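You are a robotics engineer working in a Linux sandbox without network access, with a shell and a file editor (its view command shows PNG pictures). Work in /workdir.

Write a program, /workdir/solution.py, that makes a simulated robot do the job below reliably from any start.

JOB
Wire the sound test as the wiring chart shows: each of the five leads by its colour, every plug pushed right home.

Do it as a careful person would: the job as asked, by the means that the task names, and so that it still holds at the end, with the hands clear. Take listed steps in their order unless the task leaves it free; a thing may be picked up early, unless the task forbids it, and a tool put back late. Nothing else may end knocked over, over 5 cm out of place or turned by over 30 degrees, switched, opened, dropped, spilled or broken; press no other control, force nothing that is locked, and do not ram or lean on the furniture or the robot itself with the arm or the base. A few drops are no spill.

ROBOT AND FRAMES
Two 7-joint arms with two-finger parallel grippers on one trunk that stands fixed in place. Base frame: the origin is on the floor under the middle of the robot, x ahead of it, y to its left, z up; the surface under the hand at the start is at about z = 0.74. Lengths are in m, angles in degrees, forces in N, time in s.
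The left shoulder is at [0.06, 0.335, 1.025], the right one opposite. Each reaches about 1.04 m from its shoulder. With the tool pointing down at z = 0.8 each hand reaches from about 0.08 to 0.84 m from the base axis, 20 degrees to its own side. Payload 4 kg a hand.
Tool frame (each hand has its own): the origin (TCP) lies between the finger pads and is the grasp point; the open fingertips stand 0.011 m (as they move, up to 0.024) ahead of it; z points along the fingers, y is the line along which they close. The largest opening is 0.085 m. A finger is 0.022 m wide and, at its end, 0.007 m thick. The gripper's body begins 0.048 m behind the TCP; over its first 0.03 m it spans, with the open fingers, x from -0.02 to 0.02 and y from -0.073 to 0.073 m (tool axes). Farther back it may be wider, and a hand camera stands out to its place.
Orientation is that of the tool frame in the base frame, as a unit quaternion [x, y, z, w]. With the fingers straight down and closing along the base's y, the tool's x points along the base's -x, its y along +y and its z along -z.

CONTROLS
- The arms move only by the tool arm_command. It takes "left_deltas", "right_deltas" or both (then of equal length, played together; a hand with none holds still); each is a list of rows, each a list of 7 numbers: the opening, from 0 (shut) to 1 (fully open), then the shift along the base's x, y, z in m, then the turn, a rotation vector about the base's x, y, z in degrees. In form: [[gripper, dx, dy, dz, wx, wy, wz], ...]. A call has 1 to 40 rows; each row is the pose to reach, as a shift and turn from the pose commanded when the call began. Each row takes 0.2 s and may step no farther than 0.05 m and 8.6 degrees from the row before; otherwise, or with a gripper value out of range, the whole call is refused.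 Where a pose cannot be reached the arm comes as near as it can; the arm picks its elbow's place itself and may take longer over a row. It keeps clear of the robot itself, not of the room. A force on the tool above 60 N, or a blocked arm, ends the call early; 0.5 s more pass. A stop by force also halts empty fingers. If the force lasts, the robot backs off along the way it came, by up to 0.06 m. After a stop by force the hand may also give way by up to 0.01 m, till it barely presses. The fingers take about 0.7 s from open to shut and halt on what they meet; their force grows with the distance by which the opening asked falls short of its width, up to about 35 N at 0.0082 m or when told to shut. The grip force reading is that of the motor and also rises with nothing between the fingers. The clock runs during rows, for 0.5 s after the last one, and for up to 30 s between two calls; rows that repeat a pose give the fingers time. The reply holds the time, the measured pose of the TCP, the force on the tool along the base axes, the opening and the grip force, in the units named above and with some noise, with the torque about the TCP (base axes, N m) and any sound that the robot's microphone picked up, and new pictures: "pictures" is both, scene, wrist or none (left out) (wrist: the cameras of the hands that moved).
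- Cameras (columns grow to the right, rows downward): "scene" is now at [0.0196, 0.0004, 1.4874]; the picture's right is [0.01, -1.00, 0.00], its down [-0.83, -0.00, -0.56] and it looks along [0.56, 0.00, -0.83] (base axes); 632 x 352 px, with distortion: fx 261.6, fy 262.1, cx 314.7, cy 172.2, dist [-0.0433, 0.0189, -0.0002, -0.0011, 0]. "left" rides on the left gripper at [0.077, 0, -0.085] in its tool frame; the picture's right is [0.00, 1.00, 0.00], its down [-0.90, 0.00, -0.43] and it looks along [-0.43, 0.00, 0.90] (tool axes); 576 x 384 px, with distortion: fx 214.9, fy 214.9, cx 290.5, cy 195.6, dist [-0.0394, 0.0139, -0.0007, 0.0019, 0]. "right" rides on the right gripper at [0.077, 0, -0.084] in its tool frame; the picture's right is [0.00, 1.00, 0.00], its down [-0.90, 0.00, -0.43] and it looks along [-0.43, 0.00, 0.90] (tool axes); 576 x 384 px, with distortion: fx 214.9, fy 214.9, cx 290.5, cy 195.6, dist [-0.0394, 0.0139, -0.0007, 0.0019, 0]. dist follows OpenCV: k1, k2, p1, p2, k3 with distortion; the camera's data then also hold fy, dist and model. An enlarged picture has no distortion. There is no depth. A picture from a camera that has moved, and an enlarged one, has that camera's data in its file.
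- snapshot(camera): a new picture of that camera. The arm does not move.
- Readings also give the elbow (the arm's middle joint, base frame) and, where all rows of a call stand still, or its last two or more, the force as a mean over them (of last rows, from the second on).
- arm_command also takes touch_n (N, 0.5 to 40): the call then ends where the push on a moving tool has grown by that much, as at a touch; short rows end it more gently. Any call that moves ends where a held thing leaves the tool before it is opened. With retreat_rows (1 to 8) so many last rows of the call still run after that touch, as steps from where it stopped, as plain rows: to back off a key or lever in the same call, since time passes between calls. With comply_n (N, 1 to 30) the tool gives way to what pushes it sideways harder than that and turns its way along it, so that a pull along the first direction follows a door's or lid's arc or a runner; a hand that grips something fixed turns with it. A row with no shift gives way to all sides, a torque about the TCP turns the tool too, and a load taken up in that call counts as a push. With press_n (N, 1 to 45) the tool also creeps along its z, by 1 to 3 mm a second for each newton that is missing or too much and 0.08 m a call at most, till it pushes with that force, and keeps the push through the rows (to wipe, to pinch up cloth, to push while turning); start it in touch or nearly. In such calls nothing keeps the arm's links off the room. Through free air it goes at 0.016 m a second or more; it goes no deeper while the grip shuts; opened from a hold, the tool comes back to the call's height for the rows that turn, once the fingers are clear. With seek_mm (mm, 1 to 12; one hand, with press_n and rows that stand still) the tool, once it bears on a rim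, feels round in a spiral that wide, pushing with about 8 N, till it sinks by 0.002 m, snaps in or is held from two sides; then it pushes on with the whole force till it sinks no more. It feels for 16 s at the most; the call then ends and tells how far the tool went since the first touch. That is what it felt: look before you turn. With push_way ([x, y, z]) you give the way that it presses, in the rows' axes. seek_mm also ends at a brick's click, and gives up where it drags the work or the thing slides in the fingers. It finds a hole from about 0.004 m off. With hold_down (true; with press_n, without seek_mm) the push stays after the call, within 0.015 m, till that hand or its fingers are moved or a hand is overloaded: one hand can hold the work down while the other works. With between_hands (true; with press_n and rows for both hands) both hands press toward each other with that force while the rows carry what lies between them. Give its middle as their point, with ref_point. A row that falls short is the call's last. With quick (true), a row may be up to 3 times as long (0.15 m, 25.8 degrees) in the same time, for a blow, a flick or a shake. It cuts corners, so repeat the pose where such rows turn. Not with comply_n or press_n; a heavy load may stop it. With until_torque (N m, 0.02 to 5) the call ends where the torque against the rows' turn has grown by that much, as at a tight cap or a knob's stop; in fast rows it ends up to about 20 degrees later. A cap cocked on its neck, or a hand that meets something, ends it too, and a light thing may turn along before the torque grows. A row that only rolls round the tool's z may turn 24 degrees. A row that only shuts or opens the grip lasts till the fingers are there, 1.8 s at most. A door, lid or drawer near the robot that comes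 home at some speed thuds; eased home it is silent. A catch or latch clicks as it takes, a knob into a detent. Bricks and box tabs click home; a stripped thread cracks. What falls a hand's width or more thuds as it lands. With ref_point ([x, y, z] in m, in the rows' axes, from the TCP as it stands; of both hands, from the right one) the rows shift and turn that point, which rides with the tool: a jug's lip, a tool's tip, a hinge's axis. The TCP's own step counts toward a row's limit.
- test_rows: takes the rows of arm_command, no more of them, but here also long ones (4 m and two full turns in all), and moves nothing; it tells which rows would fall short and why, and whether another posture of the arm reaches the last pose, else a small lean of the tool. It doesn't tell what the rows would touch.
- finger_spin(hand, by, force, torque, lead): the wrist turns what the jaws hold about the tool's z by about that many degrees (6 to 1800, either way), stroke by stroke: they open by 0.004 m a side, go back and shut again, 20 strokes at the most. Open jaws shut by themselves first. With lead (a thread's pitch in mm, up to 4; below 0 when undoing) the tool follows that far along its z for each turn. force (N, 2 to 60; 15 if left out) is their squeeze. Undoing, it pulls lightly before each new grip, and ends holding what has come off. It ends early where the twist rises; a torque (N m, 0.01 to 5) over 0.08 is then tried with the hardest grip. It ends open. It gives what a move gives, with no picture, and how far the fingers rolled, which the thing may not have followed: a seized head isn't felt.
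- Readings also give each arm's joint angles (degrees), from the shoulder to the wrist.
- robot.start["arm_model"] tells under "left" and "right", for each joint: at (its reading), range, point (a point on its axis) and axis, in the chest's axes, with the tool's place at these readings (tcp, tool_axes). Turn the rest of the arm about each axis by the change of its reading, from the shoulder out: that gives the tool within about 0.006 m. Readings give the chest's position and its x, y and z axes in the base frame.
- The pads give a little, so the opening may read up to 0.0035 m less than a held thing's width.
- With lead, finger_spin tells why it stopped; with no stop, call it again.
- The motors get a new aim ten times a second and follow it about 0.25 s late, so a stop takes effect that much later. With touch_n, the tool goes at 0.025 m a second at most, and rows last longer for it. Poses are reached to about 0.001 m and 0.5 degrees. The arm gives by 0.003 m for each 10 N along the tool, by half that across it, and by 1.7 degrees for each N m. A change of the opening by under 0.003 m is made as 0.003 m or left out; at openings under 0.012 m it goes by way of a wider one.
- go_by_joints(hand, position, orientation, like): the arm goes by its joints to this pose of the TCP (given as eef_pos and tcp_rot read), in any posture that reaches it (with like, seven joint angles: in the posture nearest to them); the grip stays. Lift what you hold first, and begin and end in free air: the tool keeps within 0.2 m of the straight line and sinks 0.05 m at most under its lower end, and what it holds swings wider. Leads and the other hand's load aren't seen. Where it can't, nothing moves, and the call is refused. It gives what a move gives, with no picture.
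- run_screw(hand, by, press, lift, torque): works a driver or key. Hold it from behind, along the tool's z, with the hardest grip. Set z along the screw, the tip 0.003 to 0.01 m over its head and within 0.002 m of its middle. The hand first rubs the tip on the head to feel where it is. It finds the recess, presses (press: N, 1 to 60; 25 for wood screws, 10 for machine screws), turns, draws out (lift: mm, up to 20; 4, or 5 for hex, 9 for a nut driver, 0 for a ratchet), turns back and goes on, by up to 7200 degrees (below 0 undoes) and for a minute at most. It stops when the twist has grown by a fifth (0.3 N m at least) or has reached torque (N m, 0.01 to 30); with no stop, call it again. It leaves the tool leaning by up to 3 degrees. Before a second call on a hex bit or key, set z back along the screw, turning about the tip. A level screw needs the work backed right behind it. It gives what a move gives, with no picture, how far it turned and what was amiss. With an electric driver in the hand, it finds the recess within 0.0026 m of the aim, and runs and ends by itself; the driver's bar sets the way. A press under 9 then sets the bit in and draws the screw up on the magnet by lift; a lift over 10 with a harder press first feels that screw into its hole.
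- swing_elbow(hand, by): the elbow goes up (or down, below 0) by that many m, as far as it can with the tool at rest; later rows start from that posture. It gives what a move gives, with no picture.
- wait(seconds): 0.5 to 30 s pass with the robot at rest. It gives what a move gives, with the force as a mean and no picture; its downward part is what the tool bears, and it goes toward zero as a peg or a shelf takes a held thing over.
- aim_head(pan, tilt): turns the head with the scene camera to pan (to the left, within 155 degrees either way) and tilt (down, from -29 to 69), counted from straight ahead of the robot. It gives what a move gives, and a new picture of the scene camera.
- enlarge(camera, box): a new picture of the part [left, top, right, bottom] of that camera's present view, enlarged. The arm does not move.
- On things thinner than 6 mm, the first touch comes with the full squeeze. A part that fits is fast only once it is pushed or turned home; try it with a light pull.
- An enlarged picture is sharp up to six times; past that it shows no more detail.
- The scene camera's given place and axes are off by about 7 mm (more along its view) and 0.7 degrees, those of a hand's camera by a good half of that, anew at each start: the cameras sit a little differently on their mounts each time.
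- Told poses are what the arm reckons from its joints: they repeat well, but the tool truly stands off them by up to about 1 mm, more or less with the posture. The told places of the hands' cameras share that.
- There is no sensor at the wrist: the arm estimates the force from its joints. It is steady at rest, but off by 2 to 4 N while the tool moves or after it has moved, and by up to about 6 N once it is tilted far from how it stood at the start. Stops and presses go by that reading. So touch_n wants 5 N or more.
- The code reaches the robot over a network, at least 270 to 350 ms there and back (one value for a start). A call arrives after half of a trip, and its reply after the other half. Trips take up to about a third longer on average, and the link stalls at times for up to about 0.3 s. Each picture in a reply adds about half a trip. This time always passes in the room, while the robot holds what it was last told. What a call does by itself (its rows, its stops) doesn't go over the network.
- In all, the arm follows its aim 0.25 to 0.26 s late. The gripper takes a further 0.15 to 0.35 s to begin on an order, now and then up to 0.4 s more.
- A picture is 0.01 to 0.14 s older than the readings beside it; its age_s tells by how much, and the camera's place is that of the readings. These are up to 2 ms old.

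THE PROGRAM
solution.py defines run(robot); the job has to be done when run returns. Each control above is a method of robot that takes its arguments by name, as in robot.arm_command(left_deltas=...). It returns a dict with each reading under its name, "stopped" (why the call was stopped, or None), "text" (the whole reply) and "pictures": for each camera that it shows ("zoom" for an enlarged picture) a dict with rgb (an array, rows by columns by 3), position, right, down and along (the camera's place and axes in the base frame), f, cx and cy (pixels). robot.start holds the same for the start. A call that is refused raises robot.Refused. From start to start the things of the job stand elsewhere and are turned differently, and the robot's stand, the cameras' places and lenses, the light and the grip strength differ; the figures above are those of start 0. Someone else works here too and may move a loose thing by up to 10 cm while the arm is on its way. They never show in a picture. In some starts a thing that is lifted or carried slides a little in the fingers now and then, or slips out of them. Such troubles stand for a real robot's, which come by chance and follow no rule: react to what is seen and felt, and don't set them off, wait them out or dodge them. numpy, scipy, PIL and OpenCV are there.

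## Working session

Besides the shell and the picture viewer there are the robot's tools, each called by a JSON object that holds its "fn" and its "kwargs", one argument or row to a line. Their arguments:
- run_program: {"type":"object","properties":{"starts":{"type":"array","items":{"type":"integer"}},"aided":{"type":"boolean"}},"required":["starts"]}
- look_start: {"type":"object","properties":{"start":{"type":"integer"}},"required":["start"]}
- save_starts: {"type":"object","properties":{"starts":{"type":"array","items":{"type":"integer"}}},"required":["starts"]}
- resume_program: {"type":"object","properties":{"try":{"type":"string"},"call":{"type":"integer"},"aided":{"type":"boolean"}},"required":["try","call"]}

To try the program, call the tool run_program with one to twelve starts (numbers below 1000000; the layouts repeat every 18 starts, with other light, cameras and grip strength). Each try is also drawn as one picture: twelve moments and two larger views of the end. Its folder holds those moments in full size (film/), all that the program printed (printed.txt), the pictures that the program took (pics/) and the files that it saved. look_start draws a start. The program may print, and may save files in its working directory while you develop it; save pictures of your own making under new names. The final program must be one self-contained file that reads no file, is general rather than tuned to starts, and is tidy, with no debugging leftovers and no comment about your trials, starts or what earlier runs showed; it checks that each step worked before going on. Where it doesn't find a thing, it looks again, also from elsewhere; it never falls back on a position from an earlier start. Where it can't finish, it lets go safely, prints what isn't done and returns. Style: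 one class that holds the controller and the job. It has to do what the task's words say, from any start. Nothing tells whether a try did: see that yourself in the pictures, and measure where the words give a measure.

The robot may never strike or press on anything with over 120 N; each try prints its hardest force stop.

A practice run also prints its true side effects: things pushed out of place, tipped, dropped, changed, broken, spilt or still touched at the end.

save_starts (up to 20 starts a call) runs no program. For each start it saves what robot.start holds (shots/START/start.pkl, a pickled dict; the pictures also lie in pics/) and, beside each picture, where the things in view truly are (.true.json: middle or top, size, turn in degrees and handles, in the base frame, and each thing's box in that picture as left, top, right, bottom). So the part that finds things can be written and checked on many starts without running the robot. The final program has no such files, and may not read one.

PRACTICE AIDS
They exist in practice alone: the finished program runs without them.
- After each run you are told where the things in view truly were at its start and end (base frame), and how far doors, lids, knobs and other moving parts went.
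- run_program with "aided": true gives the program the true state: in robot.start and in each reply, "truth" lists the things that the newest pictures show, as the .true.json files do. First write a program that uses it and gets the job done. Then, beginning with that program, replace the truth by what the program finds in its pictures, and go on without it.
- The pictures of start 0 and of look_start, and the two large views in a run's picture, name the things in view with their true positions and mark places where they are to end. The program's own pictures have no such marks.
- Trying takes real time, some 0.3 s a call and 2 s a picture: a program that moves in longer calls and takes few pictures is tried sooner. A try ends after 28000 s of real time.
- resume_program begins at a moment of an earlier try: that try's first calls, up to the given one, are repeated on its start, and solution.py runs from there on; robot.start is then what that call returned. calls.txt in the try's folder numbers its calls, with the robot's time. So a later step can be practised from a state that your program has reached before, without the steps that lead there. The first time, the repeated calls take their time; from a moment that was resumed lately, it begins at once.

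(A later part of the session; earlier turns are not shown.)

{"fn": "run_program", "kwargs": {
  "starts": [28,30,31,34,36,37,38,39,40,41,42,53],
  "aided": true
}}

```text
start 28: the program ran to its end; ended at 563 s after 277 calls; force stops 0; side effects: none; picture: runs/019_start28/film.png
truly, at the start (base frame, m): red lead middle [0.442, 0.064, 0.743]; red plug middle [0.565, 0.094, 0.747], turned -88.0 degrees; red plug middle [0.566, 0.04, 0.747], turned -88.0 degrees; black lead middle [0.411, 0.232, 0.743]; black plug middle [0.527, 0.18, 0.747], turned -127.0 degrees; black plug middle [0.494, 0.137, 0.747], turned -127.0 degrees; yellow lead middle [0.458, -0.164, 0.743]; yellow plug middle [0.58, -0.136, 0.747], turned -90.0 degrees; yellow plug middle [0.58, -0.19, 0.747], turned -90.0 degrees; blue lead middle [0.479, -0.02, 0.743]; blue plug middle [0.602, -0.044, 0.747], turned -113.0 degrees; blue plug middle [0.581, -0.093, 0.747], turned -113.0 degrees; green lead middle [0.458, -0.258, 0.743]; green plug middle [0.58, -0.226, 0.747], turned -88.0 degrees; green plug middle [0.582, -0.28, 0.747], turned -88.0 degrees; pressure peg middle [0.488, -0.5, 0.769], turned -90.0 degrees
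truly, at the end (base frame, m): red lead middle [0.544, 0.132, 0.762]; red plug middle [0.66, 0.22, 0.78], turned -90.0 degrees; red plug middle [0.66, 0.045, 0.78], turned -90.0 degrees; black lead middle [0.54, 0.148, 0.759]; black plug middle [0.66, 0.17, 0.78], turned -90.0 degrees; black plug middle [0.66, 0.095, 0.78], turned -90.0 degrees; yellow lead middle [0.551, -0.115, 0.759]; yellow plug middle [0.659, -0.005, 0.78], turned -90.0 degrees; yellow plug middle [0.659, -0.227, 0.78], turned -90.0 degrees; blue lead middle [0.538, -0.093, 0.76]; blue plug middle [0.659, -0.055, 0.78], turned -90.0 degrees; blue plug middle [0.659, -0.127, 0.78], turned -90.0 degrees; green lead middle [0.541, -0.245, 0.76]; green plug middle [0.659, -0.177, 0.78], turned -90.0 degrees; green plug middle [0.659, -0.31, 0.78], turned -90.0 degrees; pressure peg middle [0.534, -0.5, 0.769], turned -90.0 degrees
wired 10 rounds 14 real 991

start 30: the program ran to its end; ended at 604 s after 288 calls; force stops 0; side effects: none; picture: runs/019_start30/film.png
truly, at the start (base frame, m): red lead middle [0.34, 0.117, 0.743]; red plug middle [0.459, 0.161, 0.747], turned -82.0 degrees; red plug middle [0.466, 0.107, 0.747], turned -82.0 degrees; black lead middle [0.351, 0.256, 0.743]; black plug middle [0.466, 0.309, 0.747], turned -78.0 degrees; black plug middle [0.478, 0.256, 0.747], turned -78.0 degrees; yellow lead middle [0.385, -0.076, 0.743]; yellow plug middle [0.51, -0.063, 0.747], turned -96.0 degrees; yellow plug middle [0.504, -0.116, 0.747], turned -96.0 degrees; blue lead middle [0.378, 0.031, 0.743]; blue plug middle [0.499, 0.065, 0.747], turned -87.0 degrees; blue plug middle [0.502, 0.011, 0.747], turned -87.0 degrees; green lead middle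 [0.361, -0.216, 0.743]; green plug middle [0.485, -0.2, 0.747], turned -95.0 degrees; green plug middle [0.48, -0.254, 0.747], turned -95.0 degrees; pressure peg middle [0.434, -0.45, 0.769], turned -90.0 degrees
truly, at the end (base frame, m): red lead middle [0.444, 0.18, 0.759]; red plug middle [0.56, 0.27, 0.78], turned -90.0 degrees; red plug middle [0.56, 0.095, 0.78], turned -90.0 degrees; black lead middle [0.438, 0.178, 0.76]; black plug middle [0.56, 0.22, 0.78], turned -90.0 degrees; black plug middle [0.56, 0.145, 0.78], turned -90.0 degrees; yellow lead middle [0.468, -0.065, 0.766]; yellow plug middle [0.559, -0.177, 0.78], turned -90.0 degrees; yellow plug middle [0.559, 0.045, 0.78], turned -90.0 degrees; blue lead middle [0.439, -0.049, 0.758]; blue plug middle [0.559, -0.005, 0.78], turned -90.0 degrees; blue plug middle [0.559, -0.077, 0.78], turned -90.0 degrees; green lead middle [0.441, -0.196, 0.76]; green plug middle [0.559, -0.127, 0.78], turned -90.0 degrees; green plug middle [0.559, -0.26, 0.78], turned -90.0 degrees; pressure peg middle [0.434, -0.45, 0.769], turned -90.0 degrees
wired 10 rounds 15 real 1075

start 31: the program ran to its end; ended at 532 s after 272 calls; force stops 0; side effects: none; picture: runs/019_start31/film.png
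truly, at the start (base frame, m): red lead middle [0.367, 0.146, 0.743]; red plug middle [0.489, 0.182, 0.747], turned -86.0 degrees; red plug middle [0.493, 0.128, 0.747], turned -86.0 degrees; black lead middle [0.366, 0.293, 0.743]; black plug middle [0.492, 0.281, 0.747], turned -108.0 degrees; black plug middle [0.476, 0.229, 0.747], turned -108.0 degrees; yellow lead middle [0.359, -0.101, 0.743]; yellow plug middle [0.485, -0.094, 0.747], turned -100.0 degrees; yellow plug middle [0.476, -0.148, 0.747], turned -100.0 degrees; blue lead middle [0.327, 0.041, 0.743]; blue plug middle [0.452, 0.043, 0.747], turned -101.0 degrees; blue plug middle [0.442, -0.01, 0.747], turned -101.0 degrees; green lead middle [0.397, -0.189, 0.743]; green plug middle [0.521, -0.212, 0.747], turned -113.0 degrees; green plug middle [0.5, -0.262, 0.747], turned -113.0 degrees; pressure peg middle [0.526, -0.45, 0.769], turned -90.0 degrees
truly, at the end (base frame, m): red lead middle [0.444, 0.181, 0.76]; red plug middle [0.56, 0.27, 0.78], turned -90.0 degrees; red plug middle [0.56, 0.095, 0.78], turned -90.0 degrees; black lead middle [0.439, 0.192, 0.759]; black plug middle [0.56, 0.22, 0.78], turned -90.0 degrees; black plug middle [0.56, 0.145, 0.78], turned -90.0 degrees; yellow lead middle [0.451, -0.066, 0.762]; yellow plug middle [0.559, 0.045, 0.78], turned -90.0 degrees; yellow plug middle [0.559, -0.177, 0.78], turned -90.0 degrees; blue lead middle [0.44, -0.027, 0.759]; blue plug middle [0.559, -0.005, 0.78], turned -90.0 degrees; blue plug middle [0.559, -0.077, 0.78], turned -90.0 degrees; green lead middle [0.441, -0.191, 0.76]; green plug middle [0.559, -0.127, 0.78], turned -90.0 degrees; green plug middle [0.559, -0.26, 0.78], turned -90.0 degrees; pressure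 peg middle [0.434, -0.45, 0.769], turned -90.0 degrees
wired 10 rounds 14 real 937

start 34: the program ran to its end; ended at 520 s after 264 calls; force stops 0; side effects: none; picture: runs/019_start34/film.png
truly, at the start (base frame, m): red lead middle [0.398, 0.081, 0.744]; red plug middle [0.518, 0.123, 0.747], turned -82.0 degrees; red plug middle [0.523, 0.069, 0.747], turned -85.0 degrees; black lead middle [0.364, 0.255, 0.743]; black plug middle [0.49, 0.265, 0.747], turned -98.0 degrees; black plug middle [0.483, 0.212, 0.747], turned -98.0 degrees; yellow lead middle [0.317, -0.1, 0.743]; yellow plug middle [0.441, -0.081, 0.747], turned -94.0 degrees; yellow plug middle [0.437, -0.135, 0.747], turned -94.0 degrees; blue lead middle [0.353, 0.018, 0.743]; blue plug middle [0.478, 0.026, 0.747], turned -98.0 degrees; blue plug middle [0.472, -0.026, 0.747], turned -100.0 degrees; green lead middle [0.391, -0.234, 0.743]; green plug middle [0.515, -0.254, 0.747], turned -112.0 degrees; green plug middle [0.495, -0.305, 0.747], turned -112.0 degrees
truly, at the end (base frame, m): red lead middle [0.473, 0.133, 0.767]; red plug middle [0.56, 0.27, 0.78], turned -90.0 degrees; red plug middle [0.56, 0.095, 0.78], turned -90.0 degrees; black lead middle [0.439, 0.18, 0.76]; black plug middle [0.56, 0.22, 0.78], turned -90.0 degrees; black plug middle [0.56, 0.145, 0.78], turned -90.0 degrees; yellow lead middle [0.451, -0.065, 0.761]; yellow plug middle [0.559, 0.045, 0.78], turned -90.0 degrees; yellow plug middle [0.559, -0.177, 0.78], turned -90.0 degrees; blue lead middle [0.445, -0.016, 0.758]; blue plug middle [0.559, -0.005, 0.78], turned -90.0 degrees; blue plug middle [0.559, -0.077, 0.78], turned -90.0 degrees; green lead middle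 [0.441, -0.192, 0.76]; green plug middle [0.559, -0.127, 0.78], turned -90.0 degrees; green plug middle [0.559, -0.26, 0.78], turned -90.0 degrees; pressure peg middle [0.434, -0.45, 0.769], turned -90.0 degrees
wired 10 rounds 13 real 959

start 36: the program ran to its end; ended at 558 s after 289 calls; force stops 0; side effects: none; picture: runs/019_start36/film.png
truly, at the start (base frame, m): red lead middle [0.44, 0.183, 0.743]; red plug middle [0.557, 0.132, 0.747], turned -126.0 degrees; red plug middle [0.525, 0.088, 0.747], turned -126.0 degrees; black lead middle [0.393, 0.28, 0.743]; black plug middle [0.519, 0.277, 0.747], turned -103.0 degrees; black plug middle [0.507, 0.225, 0.747], turned -103.0 degrees; yellow lead middle [0.371, -0.142, 0.743]; yellow plug middle [0.474, -0.07, 0.747], turned -67.0 degrees; yellow plug middle [0.494, -0.12, 0.747], turned -67.0 degrees; blue lead middle [0.45, -0.031, 0.743]; blue plug middle [0.558, 0.019, 0.747], turned -67.0 degrees; blue plug middle [0.58, -0.031, 0.747], turned -67.0 degrees; green lead middle [0.361, -0.302, 0.743]; green plug middle [0.447, -0.21, 0.747], turned -56.0 degrees; green plug middle [0.477, -0.255, 0.747], turned -56.0 degrees; pressure peg middle [0.484, -0.45, 0.769], turned -90.0 degrees
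truly, at the end (base frame, m): red lead middle [0.494, 0.182, 0.762]; red plug middle [0.61, 0.27, 0.78], turned -90.0 degrees; red plug middle [0.61, 0.095, 0.78], turned -90.0 degrees; black lead middle [0.49, 0.198, 0.759]; black plug middle [0.61, 0.22, 0.78], turned -90.0 degrees; black plug middle [0.61, 0.145, 0.78], turned -90.0 degrees; yellow lead middle [0.502, -0.066, 0.76]; yellow plug middle [0.609, 0.045, 0.78], turned -90.0 degrees; yellow plug middle [0.609, -0.177, 0.78], turned -90.0 degrees; blue lead middle [0.489, -0.044, 0.757]; blue plug middle [0.609, -0.005, 0.78], turned -90.0 degrees; blue plug middle [0.609, -0.077, 0.78], turned -90.0 degrees; green lead middle [0.491, -0.192, 0.76]; green plug middle [0.609, -0.127, 0.78], turned -90.0 degrees; green plug middle [0.609, -0.26, 0.78], turned -90.0 degrees; pressure peg middle [0.484, -0.45, 0.769], turned -90.0 degrees
wired 10 rounds 15 real 1028

start 37: the program ran to its end; ended at 523 s after 272 calls; force stops 0; side effects: none; picture: runs/019_start37/film.png
truly, at the start (base frame, m): red lead middle [0.43, 0.072, 0.743]; red plug middle [0.554, 0.096, 0.747], turned -91.0 degrees; red plug middle [0.553, 0.042, 0.747], turned -91.0 degrees; black lead middle [0.409, 0.232, 0.743]; black plug middle [0.534, 0.253, 0.747], turned -93.0 degrees; black plug middle [0.531, 0.199, 0.747], turned -93.0 degrees; yellow lead middle [0.398, -0.184, 0.744]; yellow plug middle [0.505, -0.123, 0.747], turned -71.0 degrees; yellow plug middle [0.522, -0.164, 0.747], turned -73.0 degrees; blue lead middle [0.393, -0.007, 0.743]; blue plug middle [0.518, -0.019, 0.747], turned -108.0 degrees; blue plug middle [0.502, -0.07, 0.747], turned -108.0 degrees; green lead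 middle [0.397, -0.235, 0.743]; green plug middle [0.522, -0.22, 0.747], turned -96.0 degrees; green plug middle [0.516, -0.274, 0.747], turned -96.0 degrees; pressure peg middle [0.438, -0.5, 0.769], turned -90.0 degrees
truly, at the end (base frame, m): red lead middle [0.494, 0.132, 0.76]; red plug middle [0.61, 0.22, 0.78], turned -90.0 degrees; red plug middle [0.61, 0.045, 0.78], turned -90.0 degrees; black lead middle [0.489, 0.13, 0.759]; black plug middle [0.61, 0.17, 0.78], turned -90.0 degrees; black plug middle [0.61, 0.095, 0.78], turned -90.0 degrees; yellow lead middle [0.501, -0.117, 0.761]; yellow plug middle [0.609, -0.005, 0.78], turned -90.0 degrees; yellow plug middle [0.609, -0.227, 0.78], turned -90.0 degrees; blue lead middle [0.49, -0.075, 0.759]; blue plug middle [0.609, -0.055, 0.78], turned -90.0 degrees; blue plug middle [0.609, -0.127, 0.78], turned -90.0 degrees; green lead middle [0.491, -0.245, 0.76]; green plug middle [0.609, -0.177, 0.78], turned -90.0 degrees; green plug middle [0.609, -0.31, 0.78], turned -90.0 degrees; pressure peg middle [0.484, -0.5, 0.769], turned -90.0 degrees
wired 10 rounds 14 real 931

start 38: the program ran to its end; ended at 747 s after 429 calls; force stops 0; side effects: none; picture: runs/019_start38/film.png
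truly, at the start (base frame, m): red lead middle [0.355, 0.227, 0.743]; red plug middle [0.482, 0.225, 0.747], turned -103.0 degrees; red plug middle [0.47, 0.172, 0.747], turned -103.0 degrees; black lead middle [0.354, 0.31, 0.743]; black plug middle [0.478, 0.338, 0.747], turned -89.0 degrees; black plug middle [0.478, 0.284, 0.747], turned -89.0 degrees; yellow lead middle [0.38, 0.013, 0.743]; yellow plug middle [0.499, -0.035, 0.747], turned -122.0 degrees; yellow plug middle [0.463, -0.076, 0.747], turned -122.0 degrees; blue lead middle [0.388, 0.075, 0.744]; blue plug middle [0.507, 0.109, 0.747], turned -84.0 degrees; blue plug middle [0.514, 0.057, 0.747], turned -88.0 degrees; green lead middle [0.32, -0.181, 0.743]; green plug middle [0.444, -0.161, 0.747], turned -93.0 degrees; green plug middle [0.441, -0.215, 0.747], turned -93.0 degrees; pressure peg middle [0.434, -0.4, 0.769], turned -90.0 degrees
truly, at the end (base frame, m): red lead middle [0.444, 0.231, 0.761]; red plug middle [0.56, 0.32, 0.78], turned -90.0 degrees; red plug middle [0.56, 0.145, 0.78], turned -90.0 degrees; black lead middle [0.439, 0.235, 0.76]; black plug middle [0.56, 0.27, 0.78], turned -90.0 degrees; black plug middle [0.56, 0.195, 0.78], turned -90.0 degrees; yellow lead middle [0.415, -0.083, 0.751]; yellow plug middle [0.501, -0.035, 0.747], turned -111.0 degrees; yellow plug middle [0.559, -0.127, 0.78], turned -90.0 degrees; blue lead middle [0.439, 0.017, 0.761]; blue plug middle [0.559, 0.045, 0.78], turned -90.0 degrees; blue plug middle [0.559, -0.027, 0.78], turned -90.0 degrees; green lead middle [0.441, -0.145, 0.761]; green plug middle [0.559, -0.077, 0.78], turned -90.0 degrees; green plug middle [0.559, -0.21, 0.78], turned -90.0 degrees; pressure peg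 middle [0.434, -0.4, 0.769], turned -90.0 degrees
Not finished: too many attempts failed. Sockets from the left that are empty: [5]; wired, but not checked by a last push: [1, 2, 3, 4, 6, 7, 8, 9, 10]
wired 9 rounds 45 real 1176

start 39: the program ran to its end; ended at 526 s after 262 calls; force stops 0; side effects: none; picture: runs/019_start39/film.png
truly, at the start (base frame, m): red lead middle [0.318, 0.09, 0.743]; red plug middle [0.437, 0.133, 0.747], turned -77.0 degrees; red plug middle [0.444, 0.08, 0.747], turned -86.0 degrees; black lead middle [0.33, 0.163, 0.744]; black plug middle [0.42, 0.253, 0.747], turned -57.0 degrees; black plug middle [0.447, 0.207, 0.747], turned -59.0 degrees; yellow lead middle [0.303, -0.11, 0.743]; yellow plug middle [0.428, -0.113, 0.747], turned -104.0 degrees; yellow plug middle [0.415, -0.166, 0.747], turned -104.0 degrees; blue lead middle [0.293, -0.001, 0.743]; blue plug middle [0.42, 0.008, 0.747], turned -95.0 degrees; blue plug middle [0.408, -0.043, 0.747], turned -103.0 degrees; green lead middle [0.354, -0.385, 0.743]; green plug middle [0.441, -0.295, 0.747], turned -57.0 degrees; green plug middle [0.471, -0.34, 0.747], turned -57.0 degrees; pressure peg middle [0.476, -0.5, 0.769], turned -90.0 degrees
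truly, at the end (base frame, m): red lead middle [0.396, 0.127, 0.761]; red plug middle [0.51, 0.22, 0.78], turned -90.0 degrees; red plug middle [0.51, 0.045, 0.78], turned -90.0 degrees; black lead middle [0.404, 0.166, 0.763]; black plug middle [0.51, 0.17, 0.78], turned -90.0 degrees; black plug middle [0.51, 0.095, 0.78], turned -90.0 degrees; yellow lead middle [0.401, -0.116, 0.76]; yellow plug middle [0.509, -0.005, 0.78], turned -90.0 degrees; yellow plug middle [0.509, -0.227, 0.78], turned -90.0 degrees; blue lead middle [0.389, -0.089, 0.759]; blue plug middle [0.509, -0.055, 0.78], turned -90.0 degrees; blue plug middle [0.509, -0.127, 0.78], turned -90.0 degrees; green lead middle [0.391, -0.241, 0.76]; green plug middle [0.509, -0.177, 0.78], turned -90.0 degrees; green plug middle [0.509, -0.31, 0.78], turned -90.0 degrees; pressure peg middle [0.384, -0.5, 0.769], turned -90.0 degrees
wired 10 rounds 13 real 921

start 40: the program ran to its end; ended at 586 s after 284 calls; force stops 0; side effects: none; picture: runs/019_start40/film.png
truly, at the start (base frame, m): red lead middle [0.387, 0.145, 0.743]; red plug middle [0.512, 0.167, 0.747], turned -92.0 degrees; red plug middle [0.51, 0.113, 0.747], turned -92.0 degrees; black lead middle [0.37, 0.259, 0.743]; black plug middle [0.493, 0.289, 0.747], turned -89.0 degrees; black plug middle [0.494, 0.235, 0.747], turned -89.0 degrees; yellow lead middle [0.361, -0.072, 0.743]; yellow plug middle [0.486, -0.081, 0.747], turned -107.0 degrees; yellow plug middle [0.471, -0.133, 0.747], turned -107.0 degrees; blue lead middle [0.369, 0.067, 0.743]; blue plug middle [0.494, 0.053, 0.747], turned -109.0 degrees; blue plug middle [0.477, 0.002, 0.747], turned -109.0 degrees; green lead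 middle [0.383, -0.299, 0.743]; green plug middle [0.502, -0.258, 0.747], turned -84.0 degrees; green plug middle [0.508, -0.312, 0.747], turned -84.0 degrees; pressure peg middle [0.434, -0.45, 0.769], turned -90.0 degrees
truly, at the end (base frame, m): red lead middle [0.444, 0.18, 0.759]; red plug middle [0.56, 0.27, 0.78], turned -90.0 degrees; red plug middle [0.56, 0.095, 0.78], turned -90.0 degrees; black lead middle [0.438, 0.179, 0.76]; black plug middle [0.56, 0.22, 0.78], turned -90.0 degrees; black plug middle [0.56, 0.145, 0.78], turned -90.0 degrees; yellow lead middle [0.45, -0.066, 0.761]; yellow plug middle [0.559, 0.045, 0.78], turned -90.0 degrees; yellow plug middle [0.559, -0.177, 0.78], turned -91.0 degrees; blue lead middle [0.44, -0.025, 0.758]; blue plug middle [0.559, -0.005, 0.78], turned -90.0 degrees; blue plug middle [0.559, -0.077, 0.78], turned -90.0 degrees; green lead middle [0.441, -0.191, 0.76]; green plug middle [0.559, -0.127, 0.78], turned -90.0 degrees; green plug middle [0.559, -0.26, 0.78], turned -90.0 degrees; pressure peg middle [0.434, -0.45, 0.769], turned -90.0 degrees
wired 10 rounds 15 real 1040

start 41: the program ran to its end; ended at 867 s after 431 calls; force stops 0; side effects: none; picture: runs/019_start41/film.png
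truly, at the start (base frame, m): red lead middle [0.431, 0.211, 0.744]; red plug middle [0.553, 0.192, 0.747], turned -109.0 degrees; red plug middle [0.54, 0.142, 0.747], turned -109.0 degrees; black lead middle [0.442, 0.298, 0.744]; black plug middle [0.561, 0.351, 0.747], turned -76.0 degrees; black plug middle [0.564, 0.298, 0.747], turned -80.0 degrees; yellow lead middle [0.435, -0.123, 0.745]; yellow plug middle [0.536, -0.048, 0.747], turned -62.0 degrees; yellow plug middle [0.558, -0.098, 0.747], turned -68.0 degrees; blue lead middle [0.419, 0.052, 0.743]; blue plug middle [0.544, 0.049, 0.747], turned -104.0 degrees; blue plug middle [0.532, -0.004, 0.747], turned -104.0 degrees; green lead middle [0.387, -0.15, 0.744]; green plug middle [0.508, -0.184, 0.747], turned -111.0 degrees; green plug middle [0.483, -0.228, 0.747], turned -121.0 degrees; pressure peg middle [0.438, -0.4, 0.769], turned -90.0 degrees
truly, at the end (base frame, m): red lead middle [0.495, 0.228, 0.76]; red plug middle [0.61, 0.32, 0.78], turned -90.0 degrees; red plug middle [0.61, 0.145, 0.78], turned -90.0 degrees; black lead middle [0.498, 0.254, 0.762]; black plug middle [0.61, 0.195, 0.78], turned -90.0 degrees; black plug middle [0.61, 0.27, 0.78], turned -90.0 degrees; yellow lead middle [0.5, -0.017, 0.762]; yellow plug middle [0.609, 0.095, 0.78], turned -90.0 degrees; yellow plug middle [0.609, -0.127, 0.779], turned -90.0 degrees; blue lead middle [0.489, 0.019, 0.758]; blue plug middle [0.609, 0.045, 0.78], turned -90.0 degrees; blue plug middle [0.609, -0.027, 0.779], turned -90.0 degrees; green lead middle [0.503, -0.141, 0.761]; green plug middle [0.609, -0.21, 0.78], turned -91.0 degrees; green plug middle [0.609, -0.077, 0.78], turned -90.0 degrees; pressure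 peg middle [0.484, -0.4, 0.769], turned -90.0 degrees
wired 10 rounds 25 real 1524

start 42: the program ran to its end; ended at 474 s after 245 calls; force stops 0; side effects: none; picture: runs/019_start42/film.png
truly, at the start (base frame, m): red lead middle [0.394, 0.065, 0.743]; red plug middle [0.515, 0.103, 0.747], turned -85.0 degrees; red plug middle [0.52, 0.049, 0.747], turned -85.0 degrees; black lead middle [0.356, 0.268, 0.743]; black plug middle [0.483, 0.263, 0.747], turned -104.0 degrees; black plug middle [0.469, 0.211, 0.747], turned -105.0 degrees; yellow lead middle [0.351, -0.082, 0.744]; yellow plug middle [0.475, -0.109, 0.747], turned -114.0 degrees; yellow plug middle [0.45, -0.157, 0.747], turned -115.0 degrees; blue lead middle [0.375, -0.029, 0.744]; blue plug middle [0.493, 0.012, 0.747], turned -83.0 degrees; blue plug middle [0.501, -0.041, 0.747], turned -86.0 degrees; green lead middle [0.363, -0.238, 0.743]; green plug middle [0.488, -0.229, 0.747], turned -98.0 degrees; green plug middle [0.48, -0.282, 0.747], turned -98.0 degrees; pressure peg middle [0.434, -0.45, 0.769], turned -90.0 degrees
truly, at the end (base frame, m): red lead middle [0.444, 0.182, 0.761]; red plug middle [0.56, 0.27, 0.78], turned -90.0 degrees; red plug middle [0.56, 0.095, 0.78], turned -90.0 degrees; black lead middle [0.442, 0.184, 0.773]; black plug middle [0.56, 0.22, 0.78], turned -90.0 degrees; black plug middle [0.56, 0.145, 0.78], turned -90.0 degrees; yellow lead middle [0.451, -0.067, 0.76]; yellow plug middle [0.559, 0.045, 0.78], turned -90.0 degrees; yellow plug middle [0.559, -0.177, 0.78], turned -90.0 degrees; blue lead middle [0.439, -0.03, 0.759]; blue plug middle [0.559, -0.005, 0.78], turned -90.0 degrees; blue plug middle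 [0.559, -0.077, 0.78], turned -90.0 degrees; green lead middle [0.441, -0.19, 0.76]; green plug middle [0.559, -0.127, 0.78], turned -90.0 degrees; green plug middle [0.559, -0.26, 0.78], turned -90.0 degrees; pressure peg middle [0.434, -0.45, 0.769], turned -90.0 degrees
wired 10 rounds 12 real 847

start 53: the program ran to its end; ended at 606 s after 306 calls; force stops 0; side effects: none; picture: runs/019_start53/film.png
truly, at the start (base frame, m): red lead middle [0.359, 0.007, 0.744]; red plug middle [0.47, 0.055, 0.747], turned -81.0 degrees; red plug middle [0.49, 0.007, 0.747], turned -83.0 degrees; black lead middle [0.368, 0.121, 0.743]; black plug middle [0.486, 0.166, 0.747], turned -81.0 degrees; black plug middle [0.494, 0.113, 0.747], turned -81.0 degrees; yellow lead middle [0.364, -0.159, 0.743]; yellow plug middle [0.489, -0.162, 0.747], turned -103.0 degrees; yellow plug middle [0.476, -0.214, 0.747], turned -104.0 degrees; blue lead middle [0.349, -0.046, 0.744]; blue plug middle [0.473, -0.061, 0.747], turned -109.0 degrees; blue plug middle [0.456, -0.112, 0.747], turned -109.0 degrees; green lead middle [0.358, -0.341, 0.743]; green plug middle [0.462, -0.272, 0.747], turned -69.0 degrees; green plug middle [0.482, -0.322, 0.747], turned -69.0 degrees; pressure peg middle [0.434, -0.55, 0.769], turned -90.0 degrees
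truly, at the end (base frame, m): red lead middle [0.448, 0.062, 0.761]; red plug middle [0.56, 0.17, 0.78], turned -90.0 degrees; red plug middle [0.56, -0.005, 0.78], turned -90.0 degrees; black lead middle [0.438, 0.081, 0.76]; black plug middle [0.56, 0.12, 0.78], turned -90.0 degrees; black plug middle [0.56, 0.045, 0.78], turned -90.0 degrees; yellow lead middle [0.451, -0.166, 0.76]; yellow plug middle [0.559, -0.055, 0.78], turned -90.0 degrees; yellow plug middle [0.559, -0.277, 0.78], turned -90.0 degrees; blue lead middle [0.465, -0.084, 0.762]; blue plug middle [0.559, -0.105, 0.78], turned -90.0 degrees; blue plug middle [0.559, -0.177, 0.78], turned -90.0 degrees; green lead middle [0.441, -0.291, 0.76]; green plug middle [0.559, -0.227, 0.78], turned -90.0 degrees; green plug middle [0.559, -0.36, 0.78], turned -90.0 degrees; pressure peg middle [0.434, -0.55, 0.769], turned -90.0 degrees
wired 10 rounds 16 real 1051
```

```bash
cd /workdir; python3 sumlog.py runs/019_start* | cut -c1-420
```

```text
== runs/019_start28
1:red3 ok | 2:green9 ok | 3:blue5 ok | 4:yellow4 ok | 5:blue6 ok | 6:black2 stage[0.140.155] | 7:black1 HOLD True match 0.8 slid [ 1.6  1.1 -1.2] tilt 4.7 [-3.   1.1 23.1] true-est [-2.9 -0.7  2.1] yaw 0.0 tilt 92 ok | 8:red0 ok | 9:black2 HOLD True match 0.88 slid [ 2.8  0.9 -3. ] tilt 6.3 [-4.3  0.9 24.8] true-est [-4.6 -1.2  3.2] yaw 0.0 tilt 92 ok[4.4, 0.1, 1.1]
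10:green7 stage[0.095-0.24] | 11:yellow8 HOLD True match 0.81 slid [0.1 1.6 1.6] tilt -7.6 [-2.   1.6 18.5] true-est [ 0.7 -1.3 -2.6] yaw 0.0 tilt 92 JAM4.4 HOLD True match 0.93 slid [ 0.4  0.1 -1.3] tilt 8.7 [-1.9  1.6 19.9] true-est [ 0.4 -1.3 -0.4] yaw 0.0 tilt 102 ok | 12:green7 ok | firm 0.2 0.3 0.1 0.3 0.1 0.2 0.2 0.2 0.2 0.2
== runs/019_start30
1:green9 ok | 2:red3 ok | 3:yellow4 stage[0.065-0.185] | 4:blue6 ok | 5:blue5 ok | 6:yellow4 ok | 7:red0 stage[0.110.175] | 8:black2 HOLD True match 0.89 slid [ 2.8  0.8 -3. ] tilt 8.4 [-4.3  0.8 25.5] true-est [-3.4 -0.8  3.4] yaw 1.0 tilt 92 JAM19.8 rock0F rock3T ok[4.8, -0.5, -3.9]
9:red0 ok | 10:black1 ok | 11:green7 stage[0.08-0.24] | 12:yellow8 HOLD True match 0.97 slid [0.2 0.6 1.1] tilt -5.6 [-2.3  0.6 18.8] true-est [-1.  -1.4 -1. ] yaw 0.0 tilt 86 ok | 13:green7 ok[0.6, 0.2, 5.1]
firm 0.3 0.5 0.4 0.4 0.3 0.4 0.3 0.4 0.3 0.3
== runs/019_start31
1:red3 ok | 2:green9 ok | 3:yellow8 ok | 4:green7 ok | 5:blue6 stage[0.11-0.065] | 6:blue5 ok | 7:yellow4 ok | 8:blue6 ok | 9:black2 stage[0.0650.115] | 10:black1 ok | 11:red0 ok | 12:black2 ok | firm 0.0 0.2 0.1 0.3 0.2 0.2 0.1 0.2 0.2 0.1
== runs/019_start34
1:yellow8 ok | 2:green7 ok | 3:green9 ok | 4:red3 ok | 5:red0 ok | 6:black2 ok | 7:black1 PICK ok shift=-6 yaw=-7 offset=2.0 entry=11.0 spare=41.0 room=-12.8 PINNED ok | 8:yellow4 stage[0.125-0.14] | 9:blue6 ok[2.4, 0.5, 4.1]
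10:blue5 ok | 11:yellow4 ok | firm 0.2 0.2 0.2 0.2 0.1 0.2 0.2 0.3 0.2 0.3
== runs/019_start36
1:green9 ok | 2:red3 ok | 3:black2 stage[0.110.16] | 4:black1 ok[3.7, 0.4, 1.0]
5:red0 ok | 6:black2 ok | 7:green7 stage[0.14-0.245] | 8:yellow8 ok | 9:green7 FIT 0.75 [-2.5  0.2  1.6] PICK ok shift=2 yaw=6 offset=-2.0 entry=-7.0 spare=41.0 room=-15.4  ok | 10:yellow4 stage[0.140.035] | 11:blue6 ok | 12:yellow4 ok | 13:blue5 ok | firm 0.2 0.4 0.5 0.2 0.3 0.6 0.5 0.3 0.1 0.2
== runs/019_start37
1:red3 ok | 2:green9 ok | 3:black2 stage[0.080.185] | 4:red0 ok | 5:black2 ok | 6:black1 ok | 7:blue6 stage[0.08-0.065] | 8:blue5 ok | 9:yellow4 ok | 10:blue6 ok | 11:yellow8 HOLD True match 0.97 slid [-0.2  1.2  0.2] tilt -5.2 [-1.4  1.2 19.8] true-est [-0.4 -0.8 -1. ] yaw 0.0 tilt 86 ok | 12:green7 HOLD True match 0.95 slid [ 3.1  1.  -2.2] tilt -11.3 [-0.8  1.  21.6] true-est [ 0.9 -1.7 -2.1] yaw 0.0 tilt 80 ok | 
== runs/019_start38
1:green9 ok | 2:red3 ok | 3:yellow8 ok | 4:green7 ok | 5:blue6 stage[0.065-0.065] NOSEAT
6:blue6 stage[0.065-0.065] | 7:blue5 ok | 8:yellow4
9:yellow4
10:yellow4
11:red0 stage[0.0650.165] | 12:black2 ok | 13:black1 ok | 14:red0 ok | 15:blue6 ok | 16:yellow4
17:yellow4
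18:yellow4
19:yellow4
20:yellow4
21:yellow4 PICK FAILED shift=-108 yaw=32 seats=False tips=1.5 spare=44.0 room=7.5 TOW 
22:yellow4
23:yellow4
24:yellow4
25:yellow4
26:yellow4
27:yellow4
28:yellow4
29:yellow4
30:yellow4
31:yellow4
32:yellow4
33:yellow4 PICK FAILED shift=-108 yaw=33 seats=False tips=1.5 spare=44.0 room=7.3 TOW 
34:yellow4
35:yellow4
36:yellow4
37:yellow4
38:yellow4
39:yellow4
40:yellow4
41:yellow4
42:yellow4
43:yellow4
44:yellow4
45:yellow4 PICK FAILED shift=-108 yaw=32 seats=False tips=1.5 spare=44.0 room=7.4 TOW
== runs/019_start39
1:yellow8 ok | 2:green7 ok | 3:green9 ok | 4:red3 ok | 5:black2 ok | 6:blue6 stage[0.11-0.125] | 7:blue5 ok | 8:black1 ok | 9:red0 ok | 10:blue6 ok | 11:yellow4 PICK ok shift=-2 yaw=-3 offset=2.0 entry=10.0 spare=41.0 room=-11.7  ok | firm 0.4 0.1 0.2 0.2 0.4 0.3 0.2 0.2 0.1 0.2
== runs/019_start40
1:yellow8 HOLD True match 0.91 slid [ 3.3  1.8 -2.4] tilt 0.7 [-4.5  1.8 22.7] true-est [-3.5 -1.6  0.9] yaw 0.0 tilt 92 ok[3.6, 0.9, 0.1]
2:green7 ok | 3:green9 ok | 4:red3 ok[1.7, 0.7, 3.6]
5:blue6 stage[0.095-0.065] | 6:blue5 ok | 7:yellow4 ok | 8:blue6 HOLD True match 0.99 slid [ 3.4  1.3 -3.8] tilt 5.4 [-4.4  1.4 24.6] true-est [-4.5 -2.   2.3] yaw 0.0 tilt 92 ok[4.0, 0.3, 1.2]
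9:red0 stage[0.0650.165] | 10:black2 ok | 11:black1 stage[0.080.275] | 12:red0 ok | 13:black1 ok | firm 0.4 0.2 0.1 0.1 0.1 0.1 0.3 0.0 0.3 0.2
== runs/019_start41
1:red3 ok | 2:blue5 ok | 3:blue6 stage[0.08-0.075] | 4:yellow4 ok | 5:blue6 HOLD True match 0.74 slid [-5.3  1.7  5. ] tilt -8.1 [ 2.5  1.7 14.4] true-est [ 5.9 -1.9 -5.8] yaw 1.0 tilt 92 ok[-3.6, -1.0, 6.8]
6:green7 PICK ok shift=28 yaw=-49 seats=False tips=1.5 spare=5.0 room=41.0  DRAW [ 35. -20.   0.] gap 0.0132
7:green7 stage[0.08-0.345] | 8:yellow8 HOLD False match 0.66 slid [-5.9  1.6  6.3] tilt -8.6 [ 3.3  1.6 12.1] true-est [ 6.7 -2.3 -7.4] yaw 1.0 tilt 91 NOSEAT
9:yellow8 HOLD False match 0.73 slid [-6.7  1.7  6.9] tilt -10.2 [ 3.6  1.7 12. ] true-est [ 7.3 -2.3 -7.6] yaw 0.0 tilt 92 NOSEAT
10:yellow8 PICK ok shift=-12 yaw=-19 seats=False tips=1.5 spare=54.1 room=77.2  DRAW [-40.  -0.   0.] gap 0.0136
11:red0 stage[0.0650.155] | 12:red0 stage[0.0650.155] | 13:green7 stage[0.11-0.3] | 14:green9 stage[0.08-0.345] FIT 0.97 [-3.8  1.3  2.1]
15:green9 stage[0.08-0.35] | 16:black1 stage[0.0650.125] | 17:black2 JAM16.1 rock0F rock3T ok | 18:black1 ok | 19:red0 ok | 20:green9 HOLD True match 0.88 slid [-6.1  1.9  5.5] tilt -9.4 [ 2.6  1.9 13.9] true-est [ 6.4 -2.7 -6.5] yaw 0.0 tilt 90 JAM11.1 rock0F rock3F rock3F rock-8T ok[-3.8, -0.4, 7.7]
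21:green7 PICK ok shift=-6 yaw=42 offset=-1.8 entry=0.0 spare=39.8 room=-6.4 PINNED HOLD True match 0.76 slid [-7.   1.6  6.1] tilt -1.8 [-0.6  1.6 17.1] true-est [ 7.3 -2.3 -6. ] yaw 1.0 tilt 93 ok[-5.1, -0.1, 5.8]
22:yellow8 HOLD False match 0.66 slid [-4.9  1.4  5. ] tilt -7.9 [ 5.4  1.5 13.3] true-est [ 6.4 -2.  -6.3] yaw 0.0 tilt 92 NOSEAT
23:yellow8 HOLD True match 0.9 slid [-3.6  1.7  3.4] tilt -4.8 [ 0.7  1.7 15.7] true-est [ 3.8 -2.6 -4.4] yaw 0.0 tilt 93 ok[-2.3, -0.4, 5.1]
firm 0.3 0.2 0.3 0.3 0.1 0.3 0.4 0.2 0.4 0.2
== runs/019_start42
1:yellow8 ok | 2:black2 ok[3.7, 0.1, 1.4]
3:black1 ok | 4:red0 ok | 5:red3 ok | 6:blue5 ok | 7:yellow4 ok | 8:blue6 ok | 9:green7 ok | 10:green9 ok | firm 0.2 0.1 0.1 0.2 0.3 0.3 0.2 0.2 0.1 0.2
== runs/019_start53
1:red3 ok | 2:green9 ok | 3:black1 stage[0.080.275] | 4:red0 ok | 5:black2 ok | 6:black1 JAM15.9 rock0F rock3T ok | 7:green7 stage[0.11-0.24] | 8:yellow8 ok | 9:green7 ok | 10:blue6 stage[0.11-0.125] | 11:blue5 HOLD True match 0.97 slid [0.1 0.6 0.7] tilt -5.7 [-1.8  0.6 19.3] true-est [ 0.9 -0.7 -1.1] yaw 0.0 tilt 85 ok | 12:blue6 PICK ok shift=19 yaw=-49 seats=False tips=1.5 spare=13.7 room=36.2  DRAW [-39. -10.   
13:blue6 ok | 14:yellow4 PICK ok shift=-6 yaw=-2 offset=-2.0 entry=-4.0 spare=41.0 room=-8.5 PINNED ok | firm 0.2 0.2 0.1 0.2 0.1 0.1 0.4 0.1 0.2 0.2
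```

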